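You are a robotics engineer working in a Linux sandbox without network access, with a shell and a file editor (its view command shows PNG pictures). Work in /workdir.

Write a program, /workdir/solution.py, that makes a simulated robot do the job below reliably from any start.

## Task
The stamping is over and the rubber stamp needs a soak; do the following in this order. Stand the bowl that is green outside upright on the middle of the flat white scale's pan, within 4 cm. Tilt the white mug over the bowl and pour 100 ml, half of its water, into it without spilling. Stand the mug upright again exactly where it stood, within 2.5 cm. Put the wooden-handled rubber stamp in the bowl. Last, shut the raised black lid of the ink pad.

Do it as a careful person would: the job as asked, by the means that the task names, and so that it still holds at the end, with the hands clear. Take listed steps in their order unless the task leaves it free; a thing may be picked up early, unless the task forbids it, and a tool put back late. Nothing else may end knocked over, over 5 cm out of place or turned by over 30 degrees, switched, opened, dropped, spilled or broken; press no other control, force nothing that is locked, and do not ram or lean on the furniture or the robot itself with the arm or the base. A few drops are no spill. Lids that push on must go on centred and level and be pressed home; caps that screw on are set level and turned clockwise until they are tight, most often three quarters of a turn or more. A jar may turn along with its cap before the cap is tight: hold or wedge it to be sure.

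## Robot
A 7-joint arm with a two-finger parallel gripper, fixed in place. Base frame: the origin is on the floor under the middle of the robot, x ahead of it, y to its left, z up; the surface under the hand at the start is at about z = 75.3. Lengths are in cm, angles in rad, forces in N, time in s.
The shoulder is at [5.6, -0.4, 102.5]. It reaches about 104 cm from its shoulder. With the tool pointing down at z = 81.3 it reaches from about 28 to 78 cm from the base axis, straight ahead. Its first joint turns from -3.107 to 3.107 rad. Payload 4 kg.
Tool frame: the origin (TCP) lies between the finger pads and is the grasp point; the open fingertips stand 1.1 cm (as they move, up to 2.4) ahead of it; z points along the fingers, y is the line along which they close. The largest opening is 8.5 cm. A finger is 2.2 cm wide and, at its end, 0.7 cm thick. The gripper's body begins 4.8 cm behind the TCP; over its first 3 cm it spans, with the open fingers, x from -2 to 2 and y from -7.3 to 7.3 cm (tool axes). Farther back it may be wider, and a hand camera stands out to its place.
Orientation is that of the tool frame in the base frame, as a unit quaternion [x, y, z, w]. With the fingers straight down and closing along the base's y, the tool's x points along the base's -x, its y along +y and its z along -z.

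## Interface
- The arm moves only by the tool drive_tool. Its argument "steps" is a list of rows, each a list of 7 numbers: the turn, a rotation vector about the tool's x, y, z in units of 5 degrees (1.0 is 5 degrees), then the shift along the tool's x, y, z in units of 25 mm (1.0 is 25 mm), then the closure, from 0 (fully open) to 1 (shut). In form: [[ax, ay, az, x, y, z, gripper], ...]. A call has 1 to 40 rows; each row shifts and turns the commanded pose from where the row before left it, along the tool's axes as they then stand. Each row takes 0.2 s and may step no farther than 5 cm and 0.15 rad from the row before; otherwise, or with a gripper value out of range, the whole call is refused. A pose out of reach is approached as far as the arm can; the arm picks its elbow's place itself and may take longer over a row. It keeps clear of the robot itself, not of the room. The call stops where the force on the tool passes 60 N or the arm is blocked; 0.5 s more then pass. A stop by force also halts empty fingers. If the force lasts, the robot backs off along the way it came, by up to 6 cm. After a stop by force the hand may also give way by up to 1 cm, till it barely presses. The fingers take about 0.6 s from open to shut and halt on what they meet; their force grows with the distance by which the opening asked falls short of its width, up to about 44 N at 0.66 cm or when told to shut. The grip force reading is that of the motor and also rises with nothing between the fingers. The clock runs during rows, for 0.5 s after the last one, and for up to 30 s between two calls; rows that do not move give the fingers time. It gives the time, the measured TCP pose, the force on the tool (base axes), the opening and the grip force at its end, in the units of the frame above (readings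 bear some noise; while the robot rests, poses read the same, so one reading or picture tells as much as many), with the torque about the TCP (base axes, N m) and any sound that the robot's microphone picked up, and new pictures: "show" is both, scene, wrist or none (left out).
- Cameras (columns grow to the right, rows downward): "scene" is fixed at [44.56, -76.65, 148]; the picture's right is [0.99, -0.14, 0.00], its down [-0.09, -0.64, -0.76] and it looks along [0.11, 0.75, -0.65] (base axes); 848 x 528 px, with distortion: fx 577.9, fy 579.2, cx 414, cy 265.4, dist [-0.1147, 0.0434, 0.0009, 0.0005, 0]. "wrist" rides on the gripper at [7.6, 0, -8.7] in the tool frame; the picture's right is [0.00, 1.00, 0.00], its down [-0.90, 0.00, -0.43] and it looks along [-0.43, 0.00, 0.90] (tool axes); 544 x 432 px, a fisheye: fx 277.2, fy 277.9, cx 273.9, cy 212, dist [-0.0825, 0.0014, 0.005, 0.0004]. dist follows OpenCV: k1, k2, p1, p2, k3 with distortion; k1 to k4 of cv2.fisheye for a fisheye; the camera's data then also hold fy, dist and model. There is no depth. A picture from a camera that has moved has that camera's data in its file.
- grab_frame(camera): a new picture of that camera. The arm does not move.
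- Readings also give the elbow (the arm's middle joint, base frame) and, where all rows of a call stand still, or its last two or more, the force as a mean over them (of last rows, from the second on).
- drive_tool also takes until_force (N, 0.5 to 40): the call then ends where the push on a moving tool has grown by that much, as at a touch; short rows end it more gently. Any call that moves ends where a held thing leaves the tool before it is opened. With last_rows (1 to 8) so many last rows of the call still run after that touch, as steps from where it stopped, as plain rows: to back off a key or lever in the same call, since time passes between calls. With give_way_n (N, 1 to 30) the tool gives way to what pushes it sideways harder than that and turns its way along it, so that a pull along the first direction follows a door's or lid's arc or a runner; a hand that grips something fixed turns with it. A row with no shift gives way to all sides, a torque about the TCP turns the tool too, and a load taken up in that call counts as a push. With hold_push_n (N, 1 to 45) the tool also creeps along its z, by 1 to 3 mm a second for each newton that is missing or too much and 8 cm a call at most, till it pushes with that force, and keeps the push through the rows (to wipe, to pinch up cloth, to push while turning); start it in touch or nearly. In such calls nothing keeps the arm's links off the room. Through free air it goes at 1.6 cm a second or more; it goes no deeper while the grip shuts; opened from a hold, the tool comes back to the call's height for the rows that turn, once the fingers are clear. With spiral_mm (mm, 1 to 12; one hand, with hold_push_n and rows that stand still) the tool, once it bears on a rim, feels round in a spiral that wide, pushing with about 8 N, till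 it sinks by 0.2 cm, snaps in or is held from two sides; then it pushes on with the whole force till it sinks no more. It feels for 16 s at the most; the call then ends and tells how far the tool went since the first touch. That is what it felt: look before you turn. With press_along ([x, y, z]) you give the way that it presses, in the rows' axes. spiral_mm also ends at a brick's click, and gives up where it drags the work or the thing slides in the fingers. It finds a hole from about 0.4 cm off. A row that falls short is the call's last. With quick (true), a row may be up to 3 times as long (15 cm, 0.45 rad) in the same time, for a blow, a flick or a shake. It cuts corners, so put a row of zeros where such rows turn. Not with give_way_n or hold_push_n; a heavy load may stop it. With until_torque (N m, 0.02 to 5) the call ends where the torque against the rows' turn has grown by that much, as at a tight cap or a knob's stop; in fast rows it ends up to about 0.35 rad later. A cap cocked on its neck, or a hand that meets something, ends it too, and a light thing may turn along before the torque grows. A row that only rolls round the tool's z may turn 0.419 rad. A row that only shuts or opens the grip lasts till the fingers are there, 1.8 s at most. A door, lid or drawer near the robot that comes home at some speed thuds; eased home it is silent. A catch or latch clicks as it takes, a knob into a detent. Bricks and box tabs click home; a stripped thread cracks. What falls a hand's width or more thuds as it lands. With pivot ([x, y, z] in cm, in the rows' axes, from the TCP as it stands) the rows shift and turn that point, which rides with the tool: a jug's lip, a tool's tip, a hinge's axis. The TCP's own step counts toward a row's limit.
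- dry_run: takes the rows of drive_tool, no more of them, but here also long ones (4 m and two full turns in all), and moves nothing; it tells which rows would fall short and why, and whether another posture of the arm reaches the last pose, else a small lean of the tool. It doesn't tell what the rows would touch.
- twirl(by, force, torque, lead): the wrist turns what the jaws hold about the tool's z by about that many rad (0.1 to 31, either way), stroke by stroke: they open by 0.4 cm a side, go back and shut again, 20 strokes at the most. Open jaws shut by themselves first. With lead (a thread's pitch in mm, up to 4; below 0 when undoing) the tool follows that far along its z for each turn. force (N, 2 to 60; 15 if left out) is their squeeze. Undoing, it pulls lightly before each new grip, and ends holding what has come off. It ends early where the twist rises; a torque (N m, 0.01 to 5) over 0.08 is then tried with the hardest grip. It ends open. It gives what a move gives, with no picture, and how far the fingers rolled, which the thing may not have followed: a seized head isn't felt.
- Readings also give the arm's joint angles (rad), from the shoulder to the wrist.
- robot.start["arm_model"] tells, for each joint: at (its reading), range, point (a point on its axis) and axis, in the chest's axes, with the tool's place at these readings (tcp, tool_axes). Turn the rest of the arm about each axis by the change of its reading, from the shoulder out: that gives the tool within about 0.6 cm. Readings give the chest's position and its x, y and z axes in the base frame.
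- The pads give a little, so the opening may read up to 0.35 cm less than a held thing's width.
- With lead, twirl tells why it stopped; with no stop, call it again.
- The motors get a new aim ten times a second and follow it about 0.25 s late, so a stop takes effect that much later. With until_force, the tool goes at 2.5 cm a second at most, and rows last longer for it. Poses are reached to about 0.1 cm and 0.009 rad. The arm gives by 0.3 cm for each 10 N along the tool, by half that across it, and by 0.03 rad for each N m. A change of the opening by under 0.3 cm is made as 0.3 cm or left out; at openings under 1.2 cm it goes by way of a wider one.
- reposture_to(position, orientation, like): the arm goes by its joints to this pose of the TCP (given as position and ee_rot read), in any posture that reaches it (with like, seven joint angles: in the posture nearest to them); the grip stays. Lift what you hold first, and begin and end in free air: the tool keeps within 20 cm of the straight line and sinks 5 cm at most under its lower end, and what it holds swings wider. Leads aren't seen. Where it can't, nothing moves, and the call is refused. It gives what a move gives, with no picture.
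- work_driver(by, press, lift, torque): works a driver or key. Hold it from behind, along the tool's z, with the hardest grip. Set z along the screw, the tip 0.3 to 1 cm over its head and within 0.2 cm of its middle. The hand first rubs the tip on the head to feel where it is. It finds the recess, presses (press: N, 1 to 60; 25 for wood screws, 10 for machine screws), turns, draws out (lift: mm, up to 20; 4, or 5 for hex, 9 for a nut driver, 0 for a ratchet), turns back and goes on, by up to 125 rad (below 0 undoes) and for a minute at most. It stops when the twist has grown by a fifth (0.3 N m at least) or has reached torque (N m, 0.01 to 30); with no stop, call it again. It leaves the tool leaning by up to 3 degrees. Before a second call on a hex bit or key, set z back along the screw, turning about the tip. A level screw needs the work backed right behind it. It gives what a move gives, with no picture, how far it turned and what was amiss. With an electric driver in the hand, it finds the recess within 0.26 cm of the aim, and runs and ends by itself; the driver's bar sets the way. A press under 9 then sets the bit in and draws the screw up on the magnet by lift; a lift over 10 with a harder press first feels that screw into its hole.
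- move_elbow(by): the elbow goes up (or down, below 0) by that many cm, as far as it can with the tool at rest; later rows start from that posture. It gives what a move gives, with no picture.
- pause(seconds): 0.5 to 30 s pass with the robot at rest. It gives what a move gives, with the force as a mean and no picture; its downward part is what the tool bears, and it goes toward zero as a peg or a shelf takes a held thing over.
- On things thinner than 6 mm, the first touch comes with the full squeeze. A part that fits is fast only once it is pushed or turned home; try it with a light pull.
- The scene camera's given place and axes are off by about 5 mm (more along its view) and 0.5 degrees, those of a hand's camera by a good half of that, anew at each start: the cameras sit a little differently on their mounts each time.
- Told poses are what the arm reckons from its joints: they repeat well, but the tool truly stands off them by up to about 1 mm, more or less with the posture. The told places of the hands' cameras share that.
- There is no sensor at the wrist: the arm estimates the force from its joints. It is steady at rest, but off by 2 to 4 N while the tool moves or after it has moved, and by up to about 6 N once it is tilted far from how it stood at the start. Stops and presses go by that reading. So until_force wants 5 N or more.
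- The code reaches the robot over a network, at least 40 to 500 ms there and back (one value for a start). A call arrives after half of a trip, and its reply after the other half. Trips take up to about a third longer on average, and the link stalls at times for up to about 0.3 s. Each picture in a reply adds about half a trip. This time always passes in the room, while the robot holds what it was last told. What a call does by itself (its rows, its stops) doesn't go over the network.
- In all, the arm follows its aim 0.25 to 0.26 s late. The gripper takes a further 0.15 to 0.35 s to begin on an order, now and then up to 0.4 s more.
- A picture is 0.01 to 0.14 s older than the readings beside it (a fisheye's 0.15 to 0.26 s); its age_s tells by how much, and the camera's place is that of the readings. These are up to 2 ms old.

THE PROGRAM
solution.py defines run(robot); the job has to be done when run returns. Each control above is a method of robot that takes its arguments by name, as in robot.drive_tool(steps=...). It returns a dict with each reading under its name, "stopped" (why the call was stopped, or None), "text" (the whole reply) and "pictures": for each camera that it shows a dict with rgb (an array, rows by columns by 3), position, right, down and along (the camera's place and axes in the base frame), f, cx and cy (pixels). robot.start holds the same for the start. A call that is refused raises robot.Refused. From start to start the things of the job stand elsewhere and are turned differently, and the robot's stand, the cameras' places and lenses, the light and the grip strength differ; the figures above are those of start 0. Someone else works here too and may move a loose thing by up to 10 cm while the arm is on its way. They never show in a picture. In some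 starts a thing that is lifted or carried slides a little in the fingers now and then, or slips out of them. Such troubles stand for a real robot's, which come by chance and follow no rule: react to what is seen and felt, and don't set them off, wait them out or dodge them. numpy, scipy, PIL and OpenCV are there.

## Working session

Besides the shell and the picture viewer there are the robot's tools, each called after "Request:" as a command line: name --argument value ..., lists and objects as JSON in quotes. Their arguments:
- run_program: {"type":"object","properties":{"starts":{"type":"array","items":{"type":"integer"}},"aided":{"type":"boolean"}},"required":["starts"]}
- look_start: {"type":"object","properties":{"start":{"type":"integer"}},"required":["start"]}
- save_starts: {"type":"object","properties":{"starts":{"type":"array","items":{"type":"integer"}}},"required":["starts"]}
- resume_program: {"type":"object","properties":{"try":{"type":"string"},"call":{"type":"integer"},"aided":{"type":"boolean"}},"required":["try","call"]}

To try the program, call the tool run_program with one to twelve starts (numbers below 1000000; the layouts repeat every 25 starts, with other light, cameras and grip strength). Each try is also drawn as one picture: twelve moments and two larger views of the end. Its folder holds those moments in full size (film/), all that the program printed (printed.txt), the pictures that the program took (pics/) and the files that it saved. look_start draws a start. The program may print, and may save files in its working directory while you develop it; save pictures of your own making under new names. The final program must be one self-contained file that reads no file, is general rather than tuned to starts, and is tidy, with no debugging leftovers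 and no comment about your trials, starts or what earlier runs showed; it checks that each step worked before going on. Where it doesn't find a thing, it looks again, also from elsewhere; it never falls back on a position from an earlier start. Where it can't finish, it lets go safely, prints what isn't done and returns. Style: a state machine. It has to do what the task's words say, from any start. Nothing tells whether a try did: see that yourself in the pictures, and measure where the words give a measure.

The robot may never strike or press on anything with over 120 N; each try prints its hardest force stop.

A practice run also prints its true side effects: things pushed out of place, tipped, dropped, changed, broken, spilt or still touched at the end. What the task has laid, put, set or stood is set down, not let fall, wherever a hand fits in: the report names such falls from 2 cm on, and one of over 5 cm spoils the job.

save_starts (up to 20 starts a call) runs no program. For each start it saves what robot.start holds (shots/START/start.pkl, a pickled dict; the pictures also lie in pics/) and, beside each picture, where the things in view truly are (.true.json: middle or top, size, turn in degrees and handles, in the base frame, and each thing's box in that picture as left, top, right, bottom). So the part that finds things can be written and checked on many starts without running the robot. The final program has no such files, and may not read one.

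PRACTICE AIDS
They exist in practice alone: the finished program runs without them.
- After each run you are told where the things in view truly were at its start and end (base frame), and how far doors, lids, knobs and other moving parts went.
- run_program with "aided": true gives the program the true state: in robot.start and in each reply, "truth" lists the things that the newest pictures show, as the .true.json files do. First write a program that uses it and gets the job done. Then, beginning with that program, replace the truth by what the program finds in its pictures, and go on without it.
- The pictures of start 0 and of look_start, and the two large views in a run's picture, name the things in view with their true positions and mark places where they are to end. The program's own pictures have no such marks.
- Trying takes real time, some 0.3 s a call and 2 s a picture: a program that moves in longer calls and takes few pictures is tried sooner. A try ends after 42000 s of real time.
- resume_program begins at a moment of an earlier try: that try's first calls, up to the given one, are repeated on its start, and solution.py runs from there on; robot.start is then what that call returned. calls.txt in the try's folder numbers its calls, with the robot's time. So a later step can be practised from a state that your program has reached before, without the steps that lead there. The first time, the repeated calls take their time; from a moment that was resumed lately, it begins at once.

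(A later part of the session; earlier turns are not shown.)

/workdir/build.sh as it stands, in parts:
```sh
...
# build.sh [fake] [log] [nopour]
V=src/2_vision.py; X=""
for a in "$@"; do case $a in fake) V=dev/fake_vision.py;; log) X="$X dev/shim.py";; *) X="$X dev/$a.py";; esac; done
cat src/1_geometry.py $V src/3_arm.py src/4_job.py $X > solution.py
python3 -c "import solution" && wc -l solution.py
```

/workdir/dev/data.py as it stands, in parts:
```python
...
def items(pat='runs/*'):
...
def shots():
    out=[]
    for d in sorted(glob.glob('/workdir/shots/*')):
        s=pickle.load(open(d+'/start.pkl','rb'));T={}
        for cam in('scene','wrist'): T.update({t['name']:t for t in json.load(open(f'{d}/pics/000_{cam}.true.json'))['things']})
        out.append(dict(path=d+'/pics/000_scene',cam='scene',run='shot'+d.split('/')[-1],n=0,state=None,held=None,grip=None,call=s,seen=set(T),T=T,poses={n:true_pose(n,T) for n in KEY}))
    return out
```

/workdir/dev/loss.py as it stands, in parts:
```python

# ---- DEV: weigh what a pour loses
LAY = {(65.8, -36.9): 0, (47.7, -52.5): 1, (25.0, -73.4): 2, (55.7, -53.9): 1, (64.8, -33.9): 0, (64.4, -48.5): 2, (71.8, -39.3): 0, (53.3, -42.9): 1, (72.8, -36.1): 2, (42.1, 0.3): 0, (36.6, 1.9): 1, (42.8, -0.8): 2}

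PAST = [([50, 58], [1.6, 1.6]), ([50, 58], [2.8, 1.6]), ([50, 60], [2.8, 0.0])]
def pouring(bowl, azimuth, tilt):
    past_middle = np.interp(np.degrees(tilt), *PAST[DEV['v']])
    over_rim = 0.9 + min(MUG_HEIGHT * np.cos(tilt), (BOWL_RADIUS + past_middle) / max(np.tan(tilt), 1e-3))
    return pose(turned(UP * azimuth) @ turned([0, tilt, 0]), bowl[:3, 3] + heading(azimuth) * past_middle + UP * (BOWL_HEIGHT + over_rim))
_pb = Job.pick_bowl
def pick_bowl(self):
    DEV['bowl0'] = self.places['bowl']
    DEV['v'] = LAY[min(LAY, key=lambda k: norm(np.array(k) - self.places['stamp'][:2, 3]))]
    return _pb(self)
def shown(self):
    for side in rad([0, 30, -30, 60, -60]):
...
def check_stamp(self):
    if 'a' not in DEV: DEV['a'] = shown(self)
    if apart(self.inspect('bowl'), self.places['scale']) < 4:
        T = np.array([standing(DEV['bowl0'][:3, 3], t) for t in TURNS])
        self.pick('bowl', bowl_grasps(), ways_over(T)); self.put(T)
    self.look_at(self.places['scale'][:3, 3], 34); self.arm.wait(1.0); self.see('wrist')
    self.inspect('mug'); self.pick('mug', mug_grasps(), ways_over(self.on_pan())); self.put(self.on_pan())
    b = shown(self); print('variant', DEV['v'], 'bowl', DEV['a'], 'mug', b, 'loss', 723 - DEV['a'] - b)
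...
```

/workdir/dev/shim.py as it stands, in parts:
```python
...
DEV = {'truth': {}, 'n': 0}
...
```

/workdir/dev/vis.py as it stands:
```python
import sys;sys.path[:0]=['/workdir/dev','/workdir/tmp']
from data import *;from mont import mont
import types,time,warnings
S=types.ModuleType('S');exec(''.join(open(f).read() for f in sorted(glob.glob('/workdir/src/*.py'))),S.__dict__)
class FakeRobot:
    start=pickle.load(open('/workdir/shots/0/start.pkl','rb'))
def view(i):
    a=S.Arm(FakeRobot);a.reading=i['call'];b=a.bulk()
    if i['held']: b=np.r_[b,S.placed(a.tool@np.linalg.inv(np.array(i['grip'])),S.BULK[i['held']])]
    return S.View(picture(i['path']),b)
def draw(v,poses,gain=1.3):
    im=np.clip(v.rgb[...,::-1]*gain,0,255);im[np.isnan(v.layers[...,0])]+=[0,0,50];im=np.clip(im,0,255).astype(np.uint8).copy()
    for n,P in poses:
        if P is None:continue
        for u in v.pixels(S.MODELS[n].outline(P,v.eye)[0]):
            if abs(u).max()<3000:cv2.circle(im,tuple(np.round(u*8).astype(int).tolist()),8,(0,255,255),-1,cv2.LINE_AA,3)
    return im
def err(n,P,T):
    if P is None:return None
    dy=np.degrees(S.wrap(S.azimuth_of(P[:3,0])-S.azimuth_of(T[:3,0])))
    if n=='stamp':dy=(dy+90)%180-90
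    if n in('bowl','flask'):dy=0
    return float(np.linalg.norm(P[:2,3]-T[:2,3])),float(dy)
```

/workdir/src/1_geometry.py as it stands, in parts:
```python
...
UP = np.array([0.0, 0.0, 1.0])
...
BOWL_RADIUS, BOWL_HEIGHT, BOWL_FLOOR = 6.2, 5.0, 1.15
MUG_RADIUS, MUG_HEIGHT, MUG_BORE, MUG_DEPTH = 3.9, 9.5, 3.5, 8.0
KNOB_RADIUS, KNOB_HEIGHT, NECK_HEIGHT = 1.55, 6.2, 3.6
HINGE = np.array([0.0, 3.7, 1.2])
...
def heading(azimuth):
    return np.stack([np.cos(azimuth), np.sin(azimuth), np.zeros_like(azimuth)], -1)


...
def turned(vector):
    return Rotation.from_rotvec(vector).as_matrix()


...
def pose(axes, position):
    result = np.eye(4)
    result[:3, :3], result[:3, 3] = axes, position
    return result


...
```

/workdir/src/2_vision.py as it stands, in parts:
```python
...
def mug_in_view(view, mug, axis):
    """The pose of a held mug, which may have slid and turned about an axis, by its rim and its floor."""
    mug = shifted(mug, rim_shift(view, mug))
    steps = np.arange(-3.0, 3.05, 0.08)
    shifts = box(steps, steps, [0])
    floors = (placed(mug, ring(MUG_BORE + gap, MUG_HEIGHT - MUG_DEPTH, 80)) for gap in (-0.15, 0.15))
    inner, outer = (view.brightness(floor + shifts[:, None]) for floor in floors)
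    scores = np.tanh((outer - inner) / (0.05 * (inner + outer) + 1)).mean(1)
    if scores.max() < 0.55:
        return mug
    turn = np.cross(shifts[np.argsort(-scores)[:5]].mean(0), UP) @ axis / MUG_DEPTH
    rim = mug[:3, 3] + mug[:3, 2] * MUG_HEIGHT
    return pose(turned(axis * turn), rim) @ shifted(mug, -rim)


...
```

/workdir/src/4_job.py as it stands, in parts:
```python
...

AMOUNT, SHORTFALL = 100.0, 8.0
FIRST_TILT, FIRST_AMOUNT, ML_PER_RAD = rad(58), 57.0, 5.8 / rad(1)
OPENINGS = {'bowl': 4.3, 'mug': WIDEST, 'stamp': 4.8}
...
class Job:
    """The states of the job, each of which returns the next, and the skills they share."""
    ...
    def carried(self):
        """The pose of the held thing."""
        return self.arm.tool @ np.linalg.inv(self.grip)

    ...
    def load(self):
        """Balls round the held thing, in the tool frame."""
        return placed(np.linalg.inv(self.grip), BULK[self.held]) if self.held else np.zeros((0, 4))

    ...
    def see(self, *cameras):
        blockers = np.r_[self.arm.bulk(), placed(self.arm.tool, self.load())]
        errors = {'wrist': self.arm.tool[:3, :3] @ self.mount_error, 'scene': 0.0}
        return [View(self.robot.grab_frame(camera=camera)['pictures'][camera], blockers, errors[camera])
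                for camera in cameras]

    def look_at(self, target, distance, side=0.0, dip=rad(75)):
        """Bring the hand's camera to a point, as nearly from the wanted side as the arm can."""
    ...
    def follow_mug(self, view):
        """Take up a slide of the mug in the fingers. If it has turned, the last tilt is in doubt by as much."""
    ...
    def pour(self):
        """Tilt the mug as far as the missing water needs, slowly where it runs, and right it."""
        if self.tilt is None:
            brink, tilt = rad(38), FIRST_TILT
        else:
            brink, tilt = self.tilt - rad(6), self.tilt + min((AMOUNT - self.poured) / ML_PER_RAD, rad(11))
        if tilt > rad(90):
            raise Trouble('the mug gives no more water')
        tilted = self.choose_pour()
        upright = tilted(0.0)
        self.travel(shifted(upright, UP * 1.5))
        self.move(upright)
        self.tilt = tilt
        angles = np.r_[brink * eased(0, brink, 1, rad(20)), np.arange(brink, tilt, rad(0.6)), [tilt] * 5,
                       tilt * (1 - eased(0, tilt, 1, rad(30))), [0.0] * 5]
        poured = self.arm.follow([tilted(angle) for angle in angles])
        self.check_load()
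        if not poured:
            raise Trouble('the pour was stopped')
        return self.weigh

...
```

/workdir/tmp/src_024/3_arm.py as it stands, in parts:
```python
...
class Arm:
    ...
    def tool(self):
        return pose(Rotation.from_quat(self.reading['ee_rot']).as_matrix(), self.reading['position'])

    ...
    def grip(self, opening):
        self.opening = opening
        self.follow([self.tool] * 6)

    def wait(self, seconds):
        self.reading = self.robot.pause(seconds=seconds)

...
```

```bash
cd /workdir && python3 - <<'E'
import sys,json
def sub(f,a,b):
    s=open(f).read();assert s.count(a)==1,(f,a,s.count(a));open(f,'w').write(s.replace(a,b))
sub('src/1_geometry.py',"3.5, 8.0\n","3.5, 8.2\n")
sub('src/2_vision.py',"for gap in (-0.15, 0.15))","for gap in (-0.18, 0.18))")
sub('src/4_job.py',"np.arange(brink, tilt, rad(0.6))","np.arange(brink, tilt, POUR_STEP)")
sub('src/4_job.py',"AMOUNT, SHORTFALL = 100.0, 8.0\n","AMOUNT, SHORTFALL, POUR_STEP = 100.0, 8.0, rad(0.6)\n")
sys.path.insert(0,'dev')
from data import *
pos={int(s['run'][4:]):s['poses']['stamp'] for s in shots()}
pos={k:tuple(np.round(v[:2,3],1).tolist()) for k,v in pos.items() if v is not None}
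import pprint;open('dev/stamp_pos.txt','w').write(repr(pos));print(sorted(pos))
E
cat > dev/mkloss.py <<'E'
"""mkloss.py 'VARIANTS' start:variant ... -> dev/loss.py"""
import sys,re
pos=eval(open('/workdir/dev/stamp_pos.txt').read())
s=open('/workdir/dev/loss_t.py').read()
lay={pos[int(a.split(':')[0])%25]:a.split(':')[1] for a in sys.argv[2:]};assert len(lay)==len(sys.argv)-2
open('/workdir/dev/loss.py','w').write(s.replace('@LAY',repr(lay)).replace('@VAR',sys.argv[1]))
E
python3 - <<'E'
s=open('/workdir/dev/loss.py').read()
a=s.index('_pb = ')
head='''
# ---- DEV: weigh what a pour loses
LAY = @LAY
VAR = @VAR   # tilts, lips, margin, deg/s, first tilt
def pouring(bowl, azimuth, tilt):
    tilts, lips, margin = VAR[DEV['v']][:3]
    past_middle = np.interp(np.degrees(tilt), tilts, lips)
    over_rim = margin + min(MUG_HEIGHT * np.cos(tilt), (BOWL_RADIUS + past_middle) / max(np.tan(tilt), 1e-3))
    return pose(turned(UP * azimuth) @ turned([0, tilt, 0]), bowl[:3, 3] + heading(azimuth) * past_middle + UP * (BOWL_HEIGHT + over_rim))
'''
s=head+s[a:]
s=s.replace("    return _pb(self)\n","""    global POUR_STEP, FIRST_TILT, FIRST_AMOUNT
    POUR_STEP, FIRST_TILT = rad(VAR[DEV['v']][3] * 0.2), rad(VAR[DEV['v']][4]); FIRST_AMOUNT = 57 + 5.8 * (VAR[DEV['v']][4] - 58)
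    return _pb(self)
""")
s=s.replace("    self.look_at(self.places['scale'][:3, 3], 34); self.arm.wait(1.0); self.see('wrist')\n","")
open('/workdir/dev/loss_t.py','w').write(s)
E
python3 dev/mkloss.py "{'slow':([50,60],[2.8,2.8],0.9,1.5,58),'fast':([50,60],[2.8,0.0],0.9,6,58),'low':([30,44],[1.0,-1.5],0.6,4,58),'once':([50,60],[2.8,0.0],0.9,3,65.3)}" 351:slow 358:slow 350:slow 353:fast 359:fast 337:fast 355:low 369:low 366:low 411:once 407:once 374:once && ./build.sh log loss && cat dev/loss.py | cut -c1-200; cat dev/mock.py | head -60
```

```text
[0, 1, 2, 3, 4, 5, 6, 7, 8, 9, 10, 11, 12, 13, 14, 15, 16, 17, 18, 19, 20, 21, 22, 23, 24, 25, 45, 70, 95, 120, 145, 170, 195]
1322 solution.py

# ---- DEV: weigh what a pour loses
LAY = {(55.7, -53.9): 'slow', (25.0, -73.4): 'slow', (65.8, -36.9): 'slow', (47.7, -52.5): 'fast', (71.8, -39.3): 'fast', (42.1, 0.3): 'fast', (36.6, 1.9): 'low', (72.8, -36.1): 'low', (67.8, -50.6): 
VAR = {'slow':([50,60],[2.8,2.8],0.9,1.5,58),'fast':([50,60],[2.8,0.0],0.9,6,58),'low':([30,44],[1.0,-1.5],0.6,4,58),'once':([50,60],[2.8,0.0],0.9,3,65.3)}   # tilts, lips, margin, deg/s, first tilt
def pouring(bowl, azimuth, tilt):
    tilts, lips, margin = VAR[DEV['v']][:3]
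    past_middle = np.interp(np.degrees(tilt), tilts, lips)
    over_rim = margin + min(MUG_HEIGHT * np.cos(tilt), (BOWL_RADIUS + past_middle) / max(np.tan(tilt), 1e-3))
    return pose(turned(UP * azimuth) @ turned([0, tilt, 0]), bowl[:3, 3] + heading(azimuth) * past_middle + UP * (BOWL_HEIGHT + over_rim))
_pb = Job.pick_bowl
def pick_bowl(self):
    DEV['bowl0'] = self.places['bowl']
    DEV['v'] = LAY[min(LAY, key=lambda k: norm(np.array(k) - self.places['stamp'][:2, 3]))]
    global POUR_STEP, FIRST_TILT, FIRST_AMOUNT
    POUR_STEP, FIRST_TILT = rad(VAR[DEV['v']][3] * 0.2), rad(VAR[DEV['v']][4]); FIRST_AMOUNT = 57 + 5.8 * (VAR[DEV['v']][4] - 58)
    return _pb(self)
def shown(self):
    for side in rad([0, 30, -30, 60, -60]):
        self.look_at(placed(self.places['scale'], DISPLAY[None] * 0.6)[0], 26, side, rad(80)); self.arm.wait(1.5)
        v = self.see('wrist')[0]; g = read_display(v, MODELS['scale'].fit(v, self.places['scale'], 0.9))
        if g: return g
def check_stamp(self):
    if 'a' not in DEV: DEV['a'] = shown(self)
    if apart(self.inspect('bowl'), self.places['scale']) < 4:
        T = np.array([standing(DEV['bowl0'][:3, 3], t) for t in TURNS])
        self.pick('bowl', bowl_grasps(), ways_over(T)); self.put(T)
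    self.inspect('mug'); self.pick('mug', mug_grasps(), ways_over(self.on_pan())); self.put(self.on_pan())
    b = shown(self); print('variant', DEV['v'], 'bowl', DEV['a'], 'mug', b, 'loss', 723 - DEV['a'] - b)
for _f in (pick_bowl, check_stamp): setattr(Job, _f.__name__, _f)
spy_on('check_stamp')cat: dev/mock.py: No such file or directory
```

```bash
cd /workdir && cat > tmp/smoke.py <<'E'
import sys;sys.path.insert(0,'dev')
from vis import *
D=[i for i in pickle.load(open('tmp/inhand.pkl','rb')) if i['run']=='025_start411']
j=S.Job(FakeRobot);i=D[0];j.arm.reading=i['call'];j.held='mug';j.grip=np.array(i['grip']);j.places={k:np.array(v) for k,v in i['call']['places'].items()}
j.mug_bias=np.linalg.inv(S.mug_in_view(view(i),j.carried,j.arm.tool[:3,1]))@j.carried
for i,(t,p) in zip(D[2::2],((None,0),(58,44),(67,46),(76,113))):
    j.arm.reading=i['call'];j.tilt=t and np.radians(t);j.poured=p;j.follow_mug(view(i))
    print(i['n'],j.grip[:3,3].round(2),'pitch %.1f'%np.degrees(np.arcsin(-j.grip[2,2])),'world tilt %.1f'%np.degrees(np.arccos(j.carried[2,2])),i['T']['mug']['tilt'],j.tilt and np.degrees(j.tilt))
E
python3 tmp/smoke.py
```

```text
71 [0.28 0.1  7.2 ] pitch 46.0 world tilt 0.1 0 None
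85 [0.46 0.15 7.34] pitch 48.5 world tilt 2.5 3 55.75862068965518
99 [1.32 0.42 7.47] pitch 63.0 world tilt 17.4 18 56.10344827586208
113 [0.73 0.27 7.52] pitch 63.2 world tilt 17.2 11 75.82324174194103
```

Request:
run_program --starts '[351,358,350,353,359,337,355,369,366,411,407,374]' --aided true

```text
start 351: the program ran to its end; ended at 311 s after 161 calls; force stops 0; side effects: none; picture: runs/026_start351/film.png
truly, at the start (base frame, cm): weighing bowl middle [72.0, 5.0, 77.5], turned 180.0 degrees; table scale pan top [78.0, -24.7, 76.8], turned 0.0 degrees; mug middle [56.2, 2.0, 79.7], turned 180.0 degrees; rubber stamp middle [55.7, -53.9, 78.9], turned 22.0 degrees; ink pad lid middle [45.4, -27.9, 79.6], turned to 100.0 degrees (shut 0.0, open 180.0); flask cup middle [28.0, -57.0, 94.2], turned 180.0 degrees; ink pad middle [45.7, -33.2, 75.8], turned 4.0 degrees; vacuum flask middle [28.0, -57.0, 85.4], turned 180.0 degrees; batch card middle [45.5, -13.5, 75.1], turned -2.0 degrees; lid middle [61.0, -16.0, 78.6], turned -172.0 degrees; sponge middle [33.0, -2.0, 76.6]; sample box middle [61.0, -16.0, 76.9], turned -172.0 degrees
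truly, at the end (base frame, cm): weighing bowl middle [72.8, 5.2, 77.5], turned 166.0 degrees; table scale pan top [78.0, -24.7, 76.8], turned 0.0 degrees; mug middle [76.2, -24.5, 81.5], turned 166.0 degrees; rubber stamp middle [55.7, -53.9, 78.9], turned 22.0 degrees; ink pad lid middle [45.4, -27.9, 79.6], turned to 100.0 degrees (shut 0.0, open 180.0); table scale middle [78.0, -26.5, 75.9], turned 0.0 degrees; table scale tare button middle [83.5, -35.1, 76.9], slid to -0.0 (shut 0.0, open 0.2); lid middle [61.0, -16.0, 78.6], turned -172.0 degrees; sample box middle [61.0, -16.0, 76.9], turned -172.0 degrees; lid middle [93.0, -13.5, 78.1], turned -175.0 degrees; fitted cord lock slider middle [80.7, -7.7, 75.3], slid to -0.0 (shut 0.0, open 0.3); finished cord lock middle [81.5, -7.5, 75.3], turned -80.0 degrees; spring tub middle [93.0, -13.5, 76.6], turned -175.0 degrees; finished cord lock middle [87.0, -8.5, 75.3], turned 140.0 degrees; fitted cord lock slider middle [87.5, -7.9, 75.3], slid to -0.0 (shut 0.0, open 0.3); finished cord lock middle [85.0, -4.0, 75.3], turned -160.0 degrees
truly, parts that move: ink pad lid turns from 0 (shut) to 180 (open) degrees: 100 at the start, 100 to 100 on the way, 100 at the end; table scale tare button slides from 0 (shut) to 2 (open) mm: -0 at the start, -0 to -0 on the way, -0 at the end; fitted cord lock slider slides from 0 (shut) to 3 (open) mm: -0 at the start, -0 to -0 on the way, -0 at the end
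variant slow bowl 326 mug 392 loss 5
Not done: put the stamp in the bowl; shut the ink pad

start 358: the program ran to its end; ended at 368 s after 176 calls; force stops 0; side effects: none; picture: runs/026_start358/film.png
truly, at the start (base frame, cm): weighing bowl middle [58.0, -50.9, 77.5], turned 135.0 degrees; table scale pan top [41.2, -76.2, 76.8], turned -45.0 degrees; mug middle [44.7, -41.9, 79.7], turned 135.0 degrees; rubber stamp middle [25.0, -73.4, 78.9], turned -127.0 degrees; ink pad lid middle [15.9, -55.4, 79.6], turned to 100.0 degrees (shut 0.0, open 180.0); sponge middle [25.5, -28.3, 76.6]; batch card middle [26.2, -45.3, 75.1], turned -47.0 degrees; marker cap middle [31.4, -22.1, 75.9], turned 60.0 degrees; marker pen middle [35.9, -24.6, 75.9], turned 60.0 degrees; ink pad middle [12.5, -59.3, 75.8], turned -41.0 degrees
truly, at the end (base frame, cm): weighing bowl middle [66.4, -56.0, 77.5], turned 129.0 degrees; table scale pan top [41.2, -76.2, 76.8], turned -45.0 degrees; mug middle [40.0, -75.1, 81.5], turned 138.0 degrees; rubber stamp middle [25.0, -73.4, 78.9], turned -127.0 degrees; ink pad lid middle [15.9, -55.4, 79.6], turned to 100.0 degrees (shut 0.0, open 180.0); table scale middle [40.0, -77.4, 75.9], turned -45.0 degrees; table scale tare button middle [37.8, -87.4, 76.9], slid to -0.0 (shut 0.0, open 0.2); lid middle [35.4, -58.0, 78.6], turned 143.0 degrees; fitted cord lock slider middle [55.2, -66.0, 75.3], slid to -0.0 (shut 0.0, open 0.3); finished cord lock middle [55.9, -66.5, 75.3], turned -125.0 degrees; lid middle [59.7, -78.8, 78.1], turned 140.0 degrees; finished cord lock middle [59.0, -71.1, 75.3], turned 95.0 degrees; ink pad middle [12.5, -59.3, 75.8], turned -41.0 degrees; fitted cord lock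 slider middle [59.9, -71.0, 75.3], slid to -0.0 (shut 0.0, open 0.3); finished cord lock middle [58.0, -61.5, 75.3], turned -160.0 degrees; fitted cord lock slider middle [57.7, -60.7, 75.3], slid to -0.0 (shut 0.0, open 0.3)
truly, parts that move: ink pad lid turns from 0 (shut) to 180 (open) degrees: 100 at the start, 100 to 100 on the way, 100 at the end; table scale tare button slides from 0 (shut) to 2 (open) mm: -0 at the start, -0 to -0 on the way, -0 at the end; fitted cord lock slider slides from 0 (shut) to 3 (open) mm: -0 at the start, -0 to -0 on the way, -0 at the end
pick_bowl: the bowl has been moved
variant slow bowl 322 mug 396 loss 5
Not done: put the stamp in the bowl; shut the ink pad

start 350: the program ran to its end; ended at 320 s after 161 calls; force stops 0; side effects: spilled 5 ml or g; something was spilt; picture: runs/026_start350/film.png
truly, at the start (base frame, cm): weighing bowl middle [77.0, 5.0, 77.5], turned 180.0 degrees; table scale pan top [83.0, -24.7, 76.8], turned 0.0 degrees; mug middle [62.1, -4.5, 79.7], turned 5.0 degrees; rubber stamp middle [65.8, -36.9, 78.9], turned 164.0 degrees; ink pad lid middle [50.4, -27.9, 79.6], turned to 100.0 degrees (shut 0.0, open 180.0); marker pen middle [42.8, 8.0, 75.9], turned 105.0 degrees; marker cap middle [37.8, 6.6, 75.9], turned 105.0 degrees; sponge middle [38.0, -2.0, 76.6]
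truly, at the end (base frame, cm): weighing bowl middle [77.6, 4.7, 77.5], turned -170.0 degrees; table scale pan top [83.0, -24.7, 76.8], turned 0.0 degrees; mug middle [84.9, -24.8, 81.5], turned 0.0 degrees; rubber stamp middle [65.8, -36.9, 78.9], turned 164.0 degrees; ink pad lid middle [50.4, -27.9, 79.6], turned to 100.0 degrees (shut 0.0, open 180.0); table scale middle [83.0, -26.5, 75.9], turned 0.0 degrees; table scale tare button middle [88.5, -35.1, 76.9], slid to -0.0 (shut 0.0, open 0.2); lid middle [66.0, -16.0, 78.6], turned -172.0 degrees; fitted cord lock slider middle [85.7, -7.7, 75.3], slid to -0.0 (shut 0.0, open 0.3); finished cord lock middle [86.5, -7.5, 75.3], turned -80.0 degrees; lid middle [98.0, -13.5, 78.1], turned -175.0 degrees; finished cord lock middle [92.0, -8.5, 75.3], turned 140.0 degrees; fitted cord lock slider middle [92.5, -7.9, 75.3], slid to -0.0 (shut 0.0, open 0.3); ink pad middle [50.7, -33.2, 75.8], turned 4.0 degrees; finished cord lock middle [84.5, -2.5, 75.3], turned -115.0 degrees; fitted cord lock slider middle [83.7, -2.2, 75.3], slid to -0.0 (shut 0.0, open 0.3)
truly, parts that move: ink pad lid turns from 0 (shut) to 180 (open) degrees: 100 at the start, 100 to 100 on the way, 100 at the end; fitted cord lock slider slides from 0 (shut) to 3 (open) mm: -0 at the start, -0 to -0 on the way, -0 at the end; table scale tare button slides from 0 (shut) to 2 (open) mm: -0 at the start, -0 to -0 on the way, -0 at the end
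variant slow bowl 320 mug 397 loss 6
Not done: put the stamp in the bowl; shut the ink pad

start 353: the program ran to its end; ended at 284 s after 160 calls; force stops 0; side effects: none; picture: runs/026_start353/film.png
truly, at the start (base frame, cm): weighing bowl middle [77.0, 0.0, 77.5], turned 180.0 degrees; table scale pan top [83.0, -29.7, 76.8], turned 0.0 degrees; mug middle [61.2, -3.0, 79.7], turned 180.0 degrees; rubber stamp middle [47.7, -52.5, 78.9], turned -173.0 degrees; ink pad lid middle [50.4, -32.9, 79.6], turned to 100.0 degrees (shut 0.0, open 180.0); sponge middle [38.0, -7.0, 76.6]; batch card middle [50.5, -18.5, 75.1], turned -2.0 degrees; marker pen middle [42.8, 3.0, 75.9], turned 105.0 degrees; marker cap middle [37.8, 1.6, 75.9], turned 105.0 degrees; lid middle [66.0, -21.0, 78.6], turned -172.0 degrees; sample box middle [66.0, -21.0, 76.9], turned -172.0 degrees; ink pad middle [50.7, -38.2, 75.8], turned 4.0 degrees
truly, at the end (base frame, cm): weighing bowl middle [77.9, 0.3, 77.5], turned 162.0 degrees; table scale pan top [83.0, -29.7, 76.8], turned 0.0 degrees; mug middle [81.3, -30.1, 81.5], turned -161.0 degrees; rubber stamp middle [47.7, -52.5, 78.9], turned -173.0 degrees; ink pad lid middle [50.4, -32.9, 79.6], turned to 100.0 degrees (shut 0.0, open 180.0); table scale middle [83.0, -31.5, 75.9], turned 0.0 degrees; table scale tare button middle [88.5, -40.1, 76.9], slid to -0.0 (shut 0.0, open 0.2); lid middle [66.0, -21.0, 78.6], turned -172.0 degrees; sample box middle [66.0, -21.0, 76.9], turned -172.0 degrees; fitted cord lock slider middle [85.7, -12.7, 75.3], slid to -0.0 (shut 0.0, open 0.3); finished cord lock middle [86.5, -12.5, 75.3], turned -80.0 degrees; lid middle [98.0, -18.5, 78.1],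 turned -175.0 degrees; finished cord lock middle [92.0, -13.5, 75.3], turned 140.0 degrees; fitted cord lock slider middle [92.5, -12.9, 75.3], slid to -0.0 (shut 0.0, open 0.3); finished cord lock middle [84.5, -7.5, 75.3], turned -115.0 degrees; fitted cord lock slider middle [83.7, -7.2, 75.3], slid to -0.0 (shut 0.0, open 0.3)
truly, parts that move: ink pad lid turns from 0 (shut) to 180 (open) degrees: 100 at the start, 100 to 100 on the way, 100 at the end; fitted cord lock slider slides from 0 (shut) to 3 (open) mm: -0 at the start, -0 to -0 on the way, -0 at the end; table scale tare button slides from 0 (shut) to 2 (open) mm: -0 at the start, -0 to -0 on the way, -0 at the end
variant fast bowl 321 mug 399 loss 3
Not done: put the stamp in the bowl; shut the ink pad

start 359: the program ran to its end; ended at 263 s after 159 calls; force stops 0; side effects: none; picture: runs/026_start359/film.png
truly, at the start (base frame, cm): weighing bowl middle [82.0, 5.0, 77.5], turned 180.0 degrees; table scale pan top [88.0, -24.7, 76.8], turned 0.0 degrees; mug middle [66.2, 2.0, 79.7], turned 180.0 degrees; rubber stamp middle [71.8, -39.3, 78.9], turned 72.0 degrees; ink pad lid middle [55.4, -27.9, 79.6], turned to 100.0 degrees (shut 0.0, open 180.0); marker pen middle [47.8, 8.0, 75.9], turned 105.0 degrees; marker cap middle [42.8, 6.5, 75.9], turned 105.0 degrees; sponge middle [43.0, -2.0, 76.6]; batch card middle [55.5, -13.5, 75.1], turned -2.0 degrees
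truly, at the end (base frame, cm): weighing bowl middle [82.4, 4.6, 77.5], turned -172.0 degrees; table scale pan top [88.0, -24.7, 76.8], turned 0.0 degrees; mug middle [86.3, -24.4, 81.5], turned 163.0 degrees; rubber stamp middle [71.8, -39.3, 78.9], turned 72.0 degrees; ink pad lid middle [55.4, -27.9, 79.6], turned to 100.0 degrees (shut 0.0, open 180.0); table scale middle [88.0, -26.5, 75.9], turned 0.0 degrees; table scale tare button middle [93.5, -35.1, 76.9], slid to -0.0 (shut 0.0, open 0.2); lid middle [71.0, -16.0, 78.6], turned -172.0 degrees; sample box middle [71.0, -16.0, 76.9], turned -172.0 degrees; fitted cord lock slider middle [90.7, -7.7, 75.3], slid to -0.0 (shut 0.0, open 0.3); finished cord lock middle [91.5, -7.5, 75.3], turned -80.0 degrees; lid middle [103.0, -13.5, 78.1], turned -175.0 degrees; spring tub middle [103.0, -13.5, 76.6], turned -175.0 degrees; finished cord lock middle [97.0, -8.5, 75.3], turned 140.0 degrees; fitted cord lock slider middle [97.5, -7.9, 75.3], slid to -0.0 (shut 0.0, open 0.3); ink pad middle [55.7, -33.2, 75.8], turned 4.0 degrees
truly, parts that move: ink pad lid turns from 0 (shut) to 180 (open) degrees: 100 at the start, 100 to 100 on the way, 100 at the end; table scale tare button slides from 0 (shut) to 2 (open) mm: -0 at the start, -0 to -0 on the way, -0 at the end; fitted cord lock slider slides from 0 (shut) to 3 (open) mm: -0 at the start, -0 to -0 on the way, -0 at the end
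variant fast bowl 327 mug 395 loss 1
Not done: put the stamp in the bowl; shut the ink pad

start 337: the program ran to its end; ended at 277 s after 160 calls; force stops 0; side effects: none; picture: runs/026_start337/film.png
truly, at the start (base frame, cm): weighing bowl middle [90.0, 8.0, 77.5], turned 90.0 degrees; table scale pan top [60.3, 2.0, 76.8], turned -90.0 degrees; mug middle [81.3, 29.4, 79.7], turned 94.0 degrees; rubber stamp middle [42.1, 0.3, 78.9], turned -178.0 degrees; ink pad lid middle [57.1, 34.6, 79.6], turned to 100.0 degrees (shut 0.0, open 180.0); table scale tare button middle [49.9, -3.5, 76.9], slid to -0.0 (shut 0.0, open 0.2); table scale middle [58.5, 2.0, 75.9], turned -90.0 degrees; lid middle [69.0, 19.0, 78.6], turned 98.0 degrees; sample box middle [69.0, 19.0, 76.9], turned 98.0 degrees; lid middle [71.5, -13.0, 78.1], turned 95.0 degrees; spring tub middle [71.5, -13.0, 76.6], turned 95.0 degrees; fitted cord lock slider middle [77.4, -0.7, 75.3], slid to -0.0 (shut 0.0, open 0.3); finished cord lock middle [77.5, -1.5, 75.3], turned -170.0 degrees; ink pad middle [51.8, 34.3, 75.8], turned -86.0 degrees; finished cord lock middle [76.5, -7.0, 75.3], turned 50.0 degrees
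truly, at the end (base frame, cm): weighing bowl middle [90.6, 7.7, 77.5], turned 118.0 degrees; table scale pan top [60.3, 2.0, 76.8], turned -90.0 degrees; mug middle [60.8, 3.9, 81.5], turned 72.0 degrees; rubber stamp middle [42.1, 0.3, 78.9], turned -178.0 degrees; ink pad lid middle [57.1, 34.6, 79.6], turned to 100.0 degrees (shut 0.0, open 180.0); table scale tare button middle [49.9, -3.5, 76.9], slid to -0.0 (shut 0.0, open 0.2); table scale middle [58.5, 2.0, 75.9], turned -90.0 degrees; lid middle [69.0, 19.0, 78.6], turned 98.0 degrees; lid middle [71.5, -13.0, 78.1], turned 95.0 degrees; sample box middle [69.0, 19.0, 76.9], turned 98.0 degrees; spring tub middle [71.5, -13.0, 76.6], turned 95.0 degrees; fitted cord lock slider middle [77.4, -0.7, 75.3], slid to -0.0 (shut 0.0, open 0.3); finished cord lock middle [77.5, -1.5, 75.3], turned -170.0 degrees; finished cord lock middle [76.5, -7.0, 75.3], turned 50.0 degrees; fitted cord lock slider middle [77.1, -7.5, 75.3], slid to -0.0 (shut 0.0, open 0.3); finished cord lock middle [81.0, -5.0, 75.3], turned 110.0 degrees
truly, parts that move: ink pad lid turns from 0 (shut) to 180 (open) degrees: 100 at the start, 100 to 100 on the way, 100 at the end; table scale tare button slides from 0 (shut) to 2 (open) mm: -0 at the start, -0 to -0 on the way, -0 at the end; fitted cord lock slider slides from 0 (shut) to 3 (open) mm: -0 at the start, -0 to -0 on the way, -0 at the end
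variant fast bowl 323 mug 398 loss 2
Not done: put the stamp in the bowl; shut the ink pad

start 355: the program ran to its end; ended at 289 s after 164 calls; force stops 0; side effects: none; picture: runs/026_start355/film.png
truly, at the start (base frame, cm): weighing bowl middle [90.0, 8.0, 77.5], turned 90.0 degrees; table scale pan top [60.3, 2.0, 76.8], turned -90.0 degrees; mug middle [87.0, 23.8, 79.7], turned 90.0 degrees; rubber stamp middle [36.6, 1.9, 78.9], turned 88.0 degrees; ink pad lid middle [57.1, 34.6, 79.6], turned to 100.0 degrees (shut 0.0, open 180.0); table scale tare button middle [49.9, -3.5, 76.9], slid to -0.0 (shut 0.0, open 0.2); table scale middle [58.5, 2.0, 75.9], turned -90.0 degrees
truly, at the end (base frame, cm): weighing bowl middle [90.5, 8.2, 77.5], turned 140.0 degrees; table scale pan top [60.3, 2.0, 76.8], turned -90.0 degrees; mug middle [60.9, 3.8, 81.5], turned 75.0 degrees; rubber stamp middle [36.6, 1.9, 78.9], turned 88.0 degrees; ink pad lid middle [57.1, 34.6, 79.6], turned to 100.0 degrees (shut 0.0, open 180.0); table scale tare button middle [49.9, -3.5, 76.9], slid to -0.0 (shut 0.0, open 0.2); table scale middle [58.5, 2.0, 75.9], turned -90.0 degrees; lid middle [69.0, 19.0, 78.6], turned 98.0 degrees; lid middle [71.5, -13.0, 78.1], turned 95.0 degrees; sample box middle [69.0, 19.0, 76.9], turned 98.0 degrees; fitted cord lock slider middle [77.4, -0.7, 75.3], slid to -0.0 (shut 0.0, open 0.3); finished cord lock middle [77.5, -1.5, 75.3], turned -170.0 degrees; finished cord lock middle [76.5, -7.0, 75.3], turned 50.0 degrees; fitted cord lock slider middle [77.1, -7.5, 75.3], slid to -0.0 (shut 0.0, open 0.3); finished cord lock middle [81.0, -5.0, 75.3], turned 110.0 degrees; fitted cord lock slider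 middle [81.8, -4.7, 75.3], slid to -0.0 (shut 0.0, open 0.3)
truly, parts that move: ink pad lid turns from 0 (shut) to 180 (open) degrees: 100 at the start, 100 to 100 on the way, 100 at the end; table scale tare button slides from 0 (shut) to 2 (open) mm: -0 at the start, -0 to -0 on the way, -0 at the end; fitted cord lock slider slides from 0 (shut) to 3 (open) mm: -0 at the start, -0 to -0 on the way, -0 at the end
variant low bowl 323 mug 397 loss 3
Not done: put the stamp in the bowl; shut the ink pad

start 369: the program ran to its end; ended at 273 s after 163 calls; force stops 0; side effects: none; picture: runs/026_start369/film.png
truly, at the start (base frame, cm): weighing bowl middle [82.0, 5.0, 77.5], turned 180.0 degrees; table scale pan top [88.0, -24.7, 76.8], turned 0.0 degrees; mug middle [66.0, -3.7, 79.7], turned -7.0 degrees; rubber stamp middle [72.8, -36.1, 78.9], turned 9.0 degrees; ink pad lid middle [55.4, -27.9, 79.6], turned to 100.0 degrees (shut 0.0, open 180.0); marker cap middle [42.8, 6.5, 75.9], turned 105.0 degrees; marker pen middle [47.8, 8.0, 75.9], turned 105.0 degrees; sponge middle [43.0, -2.0, 76.6]
truly, at the end (base frame, cm): weighing bowl middle [83.0, 4.9, 77.5], turned -172.0 degrees; table scale pan top [88.0, -24.7, 76.8], turned 0.0 degrees; mug middle [89.6, -25.4, 81.5], turned -18.0 degrees; rubber stamp middle [72.8, -36.1, 78.9], turned 9.0 degrees; ink pad lid middle [55.4, -27.9, 79.6], turned to 100.0 degrees (shut 0.0, open 180.0); table scale middle [88.0, -26.5, 75.9], turned 0.0 degrees; table scale tare button middle [93.5, -35.1, 76.9], slid to -0.0 (shut 0.0, open 0.2); lid middle [71.0, -16.0, 78.6], turned -172.0 degrees; sample box middle [71.0, -16.0, 76.9], turned -172.0 degrees; fitted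 cord lock slider middle [90.7, -7.7, 75.3], slid to -0.0 (shut 0.0, open 0.3); finished cord lock middle [91.5, -7.5, 75.3], turned -80.0 degrees; lid middle [103.0, -13.5, 78.1], turned -175.0 degrees; ink pad middle [55.7, -33.2, 75.8], turned 4.0 degrees; finished cord lock middle [97.0, -8.5, 75.3], turned 140.0 degrees; fitted cord lock slider middle [97.5, -7.9, 75.3], slid to -0.0 (shut 0.0, open 0.3); finished cord lock middle [89.5, -2.5, 75.3], turned -115.0 degrees
truly, parts that move: ink pad lid turns from 0 (shut) to 180 (open) degrees: 100 at the start, 100 to 100 on the way, 100 at the end; fitted cord lock slider slides from 0 (shut) to 3 (open) mm: -0 at the start, -0 to -0 on the way, -0 at the end; table scale tare button slides from 0 (shut) to 2 (open) mm: -0 at the start, -0 to -0 on the way, -0 at the end
variant low bowl 323 mug 397 loss 3
Not done: put the stamp in the bowl; shut the ink pad

start 366: the program ran to its end; ended at 330 s after 163 calls; force stops 0; side effects: none; picture: runs/026_start366/film.png
truly, at the start (base frame, cm): weighing bowl middle [77.0, 5.0, 77.5], turned 180.0 degrees; table scale pan top [83.0, -24.7, 76.8], turned 0.0 degrees; mug middle [61.2, 2.0, 79.7], turned -180.0 degrees; rubber stamp middle [67.8, -50.6, 78.9], turned -133.0 degrees; ink pad lid middle [50.4, -27.9, 79.6], turned to 100.0 degrees (shut 0.0, open 180.0); marker cap middle [37.8, 6.6, 75.9], turned 105.0 degrees; marker pen middle [42.8, 8.0, 75.9], turned 105.0 degrees; sponge middle [38.0, -2.0, 76.6]
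truly, at the end (base frame, cm): weighing bowl middle [77.5, 4.5, 77.5], turned -171.0 degrees; table scale pan top [83.0, -24.7, 76.8], turned 0.0 degrees; mug middle [81.4, -24.2, 81.5], turned 163.0 degrees; rubber stamp middle [67.8, -50.6, 78.9], turned -133.0 degrees; ink pad lid middle [50.4, -27.9, 79.6], turned to 100.0 degrees (shut 0.0, open 180.0); table scale middle [83.0, -26.5, 75.9], turned 0.0 degrees; table scale tare button middle [88.5, -35.1, 76.9], slid to -0.0 (shut 0.0, open 0.2); lid middle [66.0, -16.0, 78.6], turned -172.0 degrees; sample box middle [66.0, -16.0, 76.9], turned -172.0 degrees; fitted cord lock slider middle [85.7, -7.6, 75.3], slid to -0.0 (shut 0.0, open 0.3); finished cord lock middle [86.5, -7.5, 75.3], turned -80.0 degrees; lid middle [98.0, -13.5, 78.1], turned -175.0 degrees; spring tub middle [98.0, -13.5, 76.6], turned -175.0 degrees; finished cord lock middle [92.0, -8.5, 75.3], turned 140.0 degrees; ink pad middle [50.8, -33.1, 75.8], turned 4.0 degrees; fitted cord lock slider middle [92.5, -7.9, 75.3], slid to -0.0 (shut 0.0, open 0.3)
truly, parts that move: ink pad lid turns from 0 (shut) to 180 (open) degrees: 100 at the start, 100 to 100 on the way, 100 at the end; table scale tare button slides from 0 (shut) to 2 (open) mm: -0 at the start, -0 to -0 on the way, -0 at the end; fitted cord lock slider slides from 0 (shut) to 3 (open) mm: -0 at the start, -0 to -0 on the way, -0 at the end
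variant low bowl 323 mug 398 loss 2
Not done: put the stamp in the bowl; shut the ink pad

start 411: the program ran to its end; ended at 281 s after 160 calls; force stops 0; side effects: none; picture: runs/026_start411/film.png
truly, at the start (base frame, cm): weighing bowl middle [72.0, 5.0, 77.5], turned 180.0 degrees; table scale pan top [78.0, -24.7, 76.8], turned 0.0 degrees; mug middle [56.2, 2.0, 79.7], turned -180.0 degrees; rubber stamp middle [64.4, -48.5, 78.9], turned 143.0 degrees; ink pad lid middle [45.4, -27.9, 79.6], turned to 100.0 degrees (shut 0.0, open 180.0); marker pen middle [37.8, 8.0, 75.9], turned 105.0 degrees; marker cap middle [32.8, 6.6, 75.9], turned 105.0 degrees; sponge middle [33.0, -2.0, 76.6]; batch card middle [45.5, -13.5, 75.1], turned -2.0 degrees; lid middle [61.0, -16.0, 78.6], turned -172.0 degrees
truly, at the end (base frame, cm): weighing bowl middle [72.4, 5.4, 77.5], turned 170.0 degrees; table scale pan top [78.0, -24.7, 76.8], turned 0.0 degrees; mug middle [76.2, -24.3, 81.5], turned 166.0 degrees; rubber stamp middle [64.4, -48.5, 78.9], turned 143.0 degrees; ink pad lid middle [45.4, -27.9, 79.6], turned to 100.0 degrees (shut 0.0, open 180.0); table scale middle [78.0, -26.5, 75.9], turned 0.0 degrees; table scale tare button middle [83.5, -35.1, 76.9], slid to -0.0 (shut 0.0, open 0.2); lid middle [61.0, -16.0, 78.6], turned -172.0 degrees; lid middle [93.0, -13.5, 78.1], turned -175.0 degrees; fitted cord lock slider middle [80.7, -7.6, 75.3], slid to -0.0 (shut 0.0, open 0.3); finished cord lock middle [81.5, -7.5, 75.3], turned -80.0 degrees; finished cord lock middle [87.0, -8.5, 75.3], turned 140.0 degrees; fitted cord lock slider middle [87.5, -7.9, 75.3], slid to -0.0 (shut 0.0, open 0.3); finished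 cord lock middle [85.0, -4.0, 75.3], turned -160.0 degrees; finished cord lock middle [79.5, -2.5, 75.3], turned -115.0 degrees; fitted cord lock slider middle [78.7, -2.1, 75.3], slid to -0.0 (shut 0.0, open 0.3)
truly, parts that move: ink pad lid turns from 0 (shut) to 180 (open) degrees: 100 at the start, 100 to 100 on the way, 100 at the end; table scale tare button slides from 0 (shut) to 2 (open) mm: -0 at the start, -0 to -0 on the way, -0 at the end; fitted cord lock slider slides from 0 (shut) to 3 (open) mm: -0 at the start, -0 to -0 on the way, -0 at the end
variant once bowl 330 mug 390 loss 3
Not done: put the stamp in the bowl; shut the ink pad

start 407: the program ran to its end; ended at 339 s after 171 calls; force stops 0; side effects: spilled 13 ml or g; sample box was pushed out of place; something was spilt; picture: runs/026_start407/film.png
truly, at the start (base frame, cm): weighing bowl middle [82.0, 5.0, 77.5], turned 180.0 degrees; table scale pan top [88.0, -24.7, 76.8], turned 0.0 degrees; mug middle [66.2, -4.8, 79.7], turned 5.0 degrees; rubber stamp middle [53.3, -42.9, 78.9], turned 20.0 degrees; ink pad lid middle [55.4, -27.9, 79.6], turned to 100.0 degrees (shut 0.0, open 180.0); marker cap middle [42.8, 6.5, 75.9], turned 105.0 degrees; marker pen middle [47.8, 8.0, 75.9], turned 105.0 degrees; sponge middle [43.0, -2.0, 76.6]; batch card middle [55.5, -13.5, 75.1], turned -2.0 degrees
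truly, at the end (base frame, cm): weighing bowl middle [83.0, 4.9, 77.5], turned -153.0 degrees; table scale pan top [88.0, -24.7, 76.8], turned 0.0 degrees; mug middle [89.8, -25.5, 81.5], turned -18.0 degrees; rubber stamp middle [53.3, -42.9, 78.9], turned 20.0 degrees; ink pad lid middle [55.4, -27.9, 79.6], turned to 100.0 degrees (shut 0.0, open 180.0); table scale middle [88.0, -26.5, 75.9], turned 0.0 degrees; lid middle [71.6, -23.9, 78.6], turned -69.0 degrees; table scale tare button middle [93.5, -35.1, 76.9], slid to -0.0 (shut 0.0, open 0.2); sample box middle [71.6, -23.9, 76.9], turned -69.0 degrees; fitted cord lock slider middle [90.7, -7.7, 75.3], slid to -0.0 (shut 0.0, open 0.3); finished cord lock middle [91.5, -7.5, 75.3], turned -80.0 degrees; lid middle [103.0, -13.5, 78.1], turned -175.0 degrees; finished cord lock middle [97.0, -8.5, 75.3], turned 140.0 degrees; ink pad middle [55.7, -33.2, 75.8], turned 4.0 degrees; fitted cord lock slider middle [97.5, -7.9, 75.3], slid to -0.0 (shut 0.0, open 0.3); finished cord lock middle [89.5, -2.5, 75.3], turned -115.0 degrees
truly, parts that move: ink pad lid turns from 0 (shut) to 180 (open) degrees: 100 at the start, 100 to 100 on the way, 100 at the end; fitted cord lock slider slides from 0 (shut) to 3 (open) mm: -0 at the start, -0 to -0 on the way, -0 at the end; table scale tare button slides from 0 (shut) to 2 (open) mm: -0 at the start, -0 to -0 on the way, -0 at the end
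weigh: the arm was stopped on its way
recover: the mug has slipped out of the fingers
variant once bowl 315 mug 395 loss 13
Not done: put the stamp in the bowl; shut the ink pad

start 374: the program ran to its end; ended at 262 s after 147 calls; force stops 0; side effects: none; picture: runs/026_start374/film.png
truly, at the start (base frame, cm): weighing bowl middle [77.0, 5.0, 77.5], turned 180.0 degrees; table scale pan top [83.0, -24.7, 76.8], turned 0.0 degrees; mug middle [61.2, 2.0, 79.7], turned 180.0 degrees; rubber stamp middle [61.5, -30.2, 78.9], turned -24.0 degrees; ink pad lid middle [50.4, -27.9, 79.6], turned to 100.0 degrees (shut 0.0, open 180.0); marker pen middle [42.8, 8.0, 75.9], turned 105.0 degrees; marker cap middle [37.8, 6.6, 75.9], turned 105.0 degrees; sponge middle [38.0, -2.0, 76.6]
truly, at the end (base frame, cm): weighing bowl middle [77.4, 4.4, 77.5], turned -177.0 degrees; table scale pan top [83.0, -24.7, 76.8], turned 0.0 degrees; mug middle [81.2, -24.3, 81.5], turned 164.0 degrees; rubber stamp middle [61.5, -30.2, 78.9], turned -24.0 degrees; ink pad lid middle [50.4, -27.9, 79.6], turned to 100.0 degrees (shut 0.0, open 180.0); table scale middle [83.0, -26.5, 75.9], turned 0.0 degrees; table scale tare button middle [88.5, -35.1, 76.9], slid to -0.0 (shut 0.0, open 0.2); lid middle [66.0, -16.0, 78.6], turned -172.0 degrees; sample box middle [66.0, -16.0, 76.9], turned -172.0 degrees; fitted cord lock slider middle [85.7, -7.7, 75.3], slid to -0.0 (shut 0.0, open 0.3); finished cord lock middle [86.5, -7.5, 75.3], turned -80.0 degrees; lid middle [98.0, -13.5, 78.1], turned -175.0 degrees; spring tub middle [98.0, -13.5, 76.6], turned -175.0 degrees; finished cord lock middle [92.0, -8.5, 75.3], turned 140.0 degrees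; ink pad middle [50.7, -33.2, 75.8], turned 4.0 degrees; fitted cord lock slider middle [92.5, -7.9, 75.3], slid to -0.0 (shut 0.0, open 0.3)
truly, parts that move: ink pad lid turns from 0 (shut) to 180 (open) degrees: 100 at the start, 100 to 100 on the way, 100 at the end; table scale tare button slides from 0 (shut) to 2 (open) mm: -0 at the start, -0 to -0 on the way, -0 at the end; fitted cord lock slider slides from 0 (shut) to 3 (open) mm: -0 at the start, -0 to -0 on the way, -0 at the end
variant once bowl 323 mug 398 loss 2
Not done: put the stamp in the bowl; shut the ink pad
```

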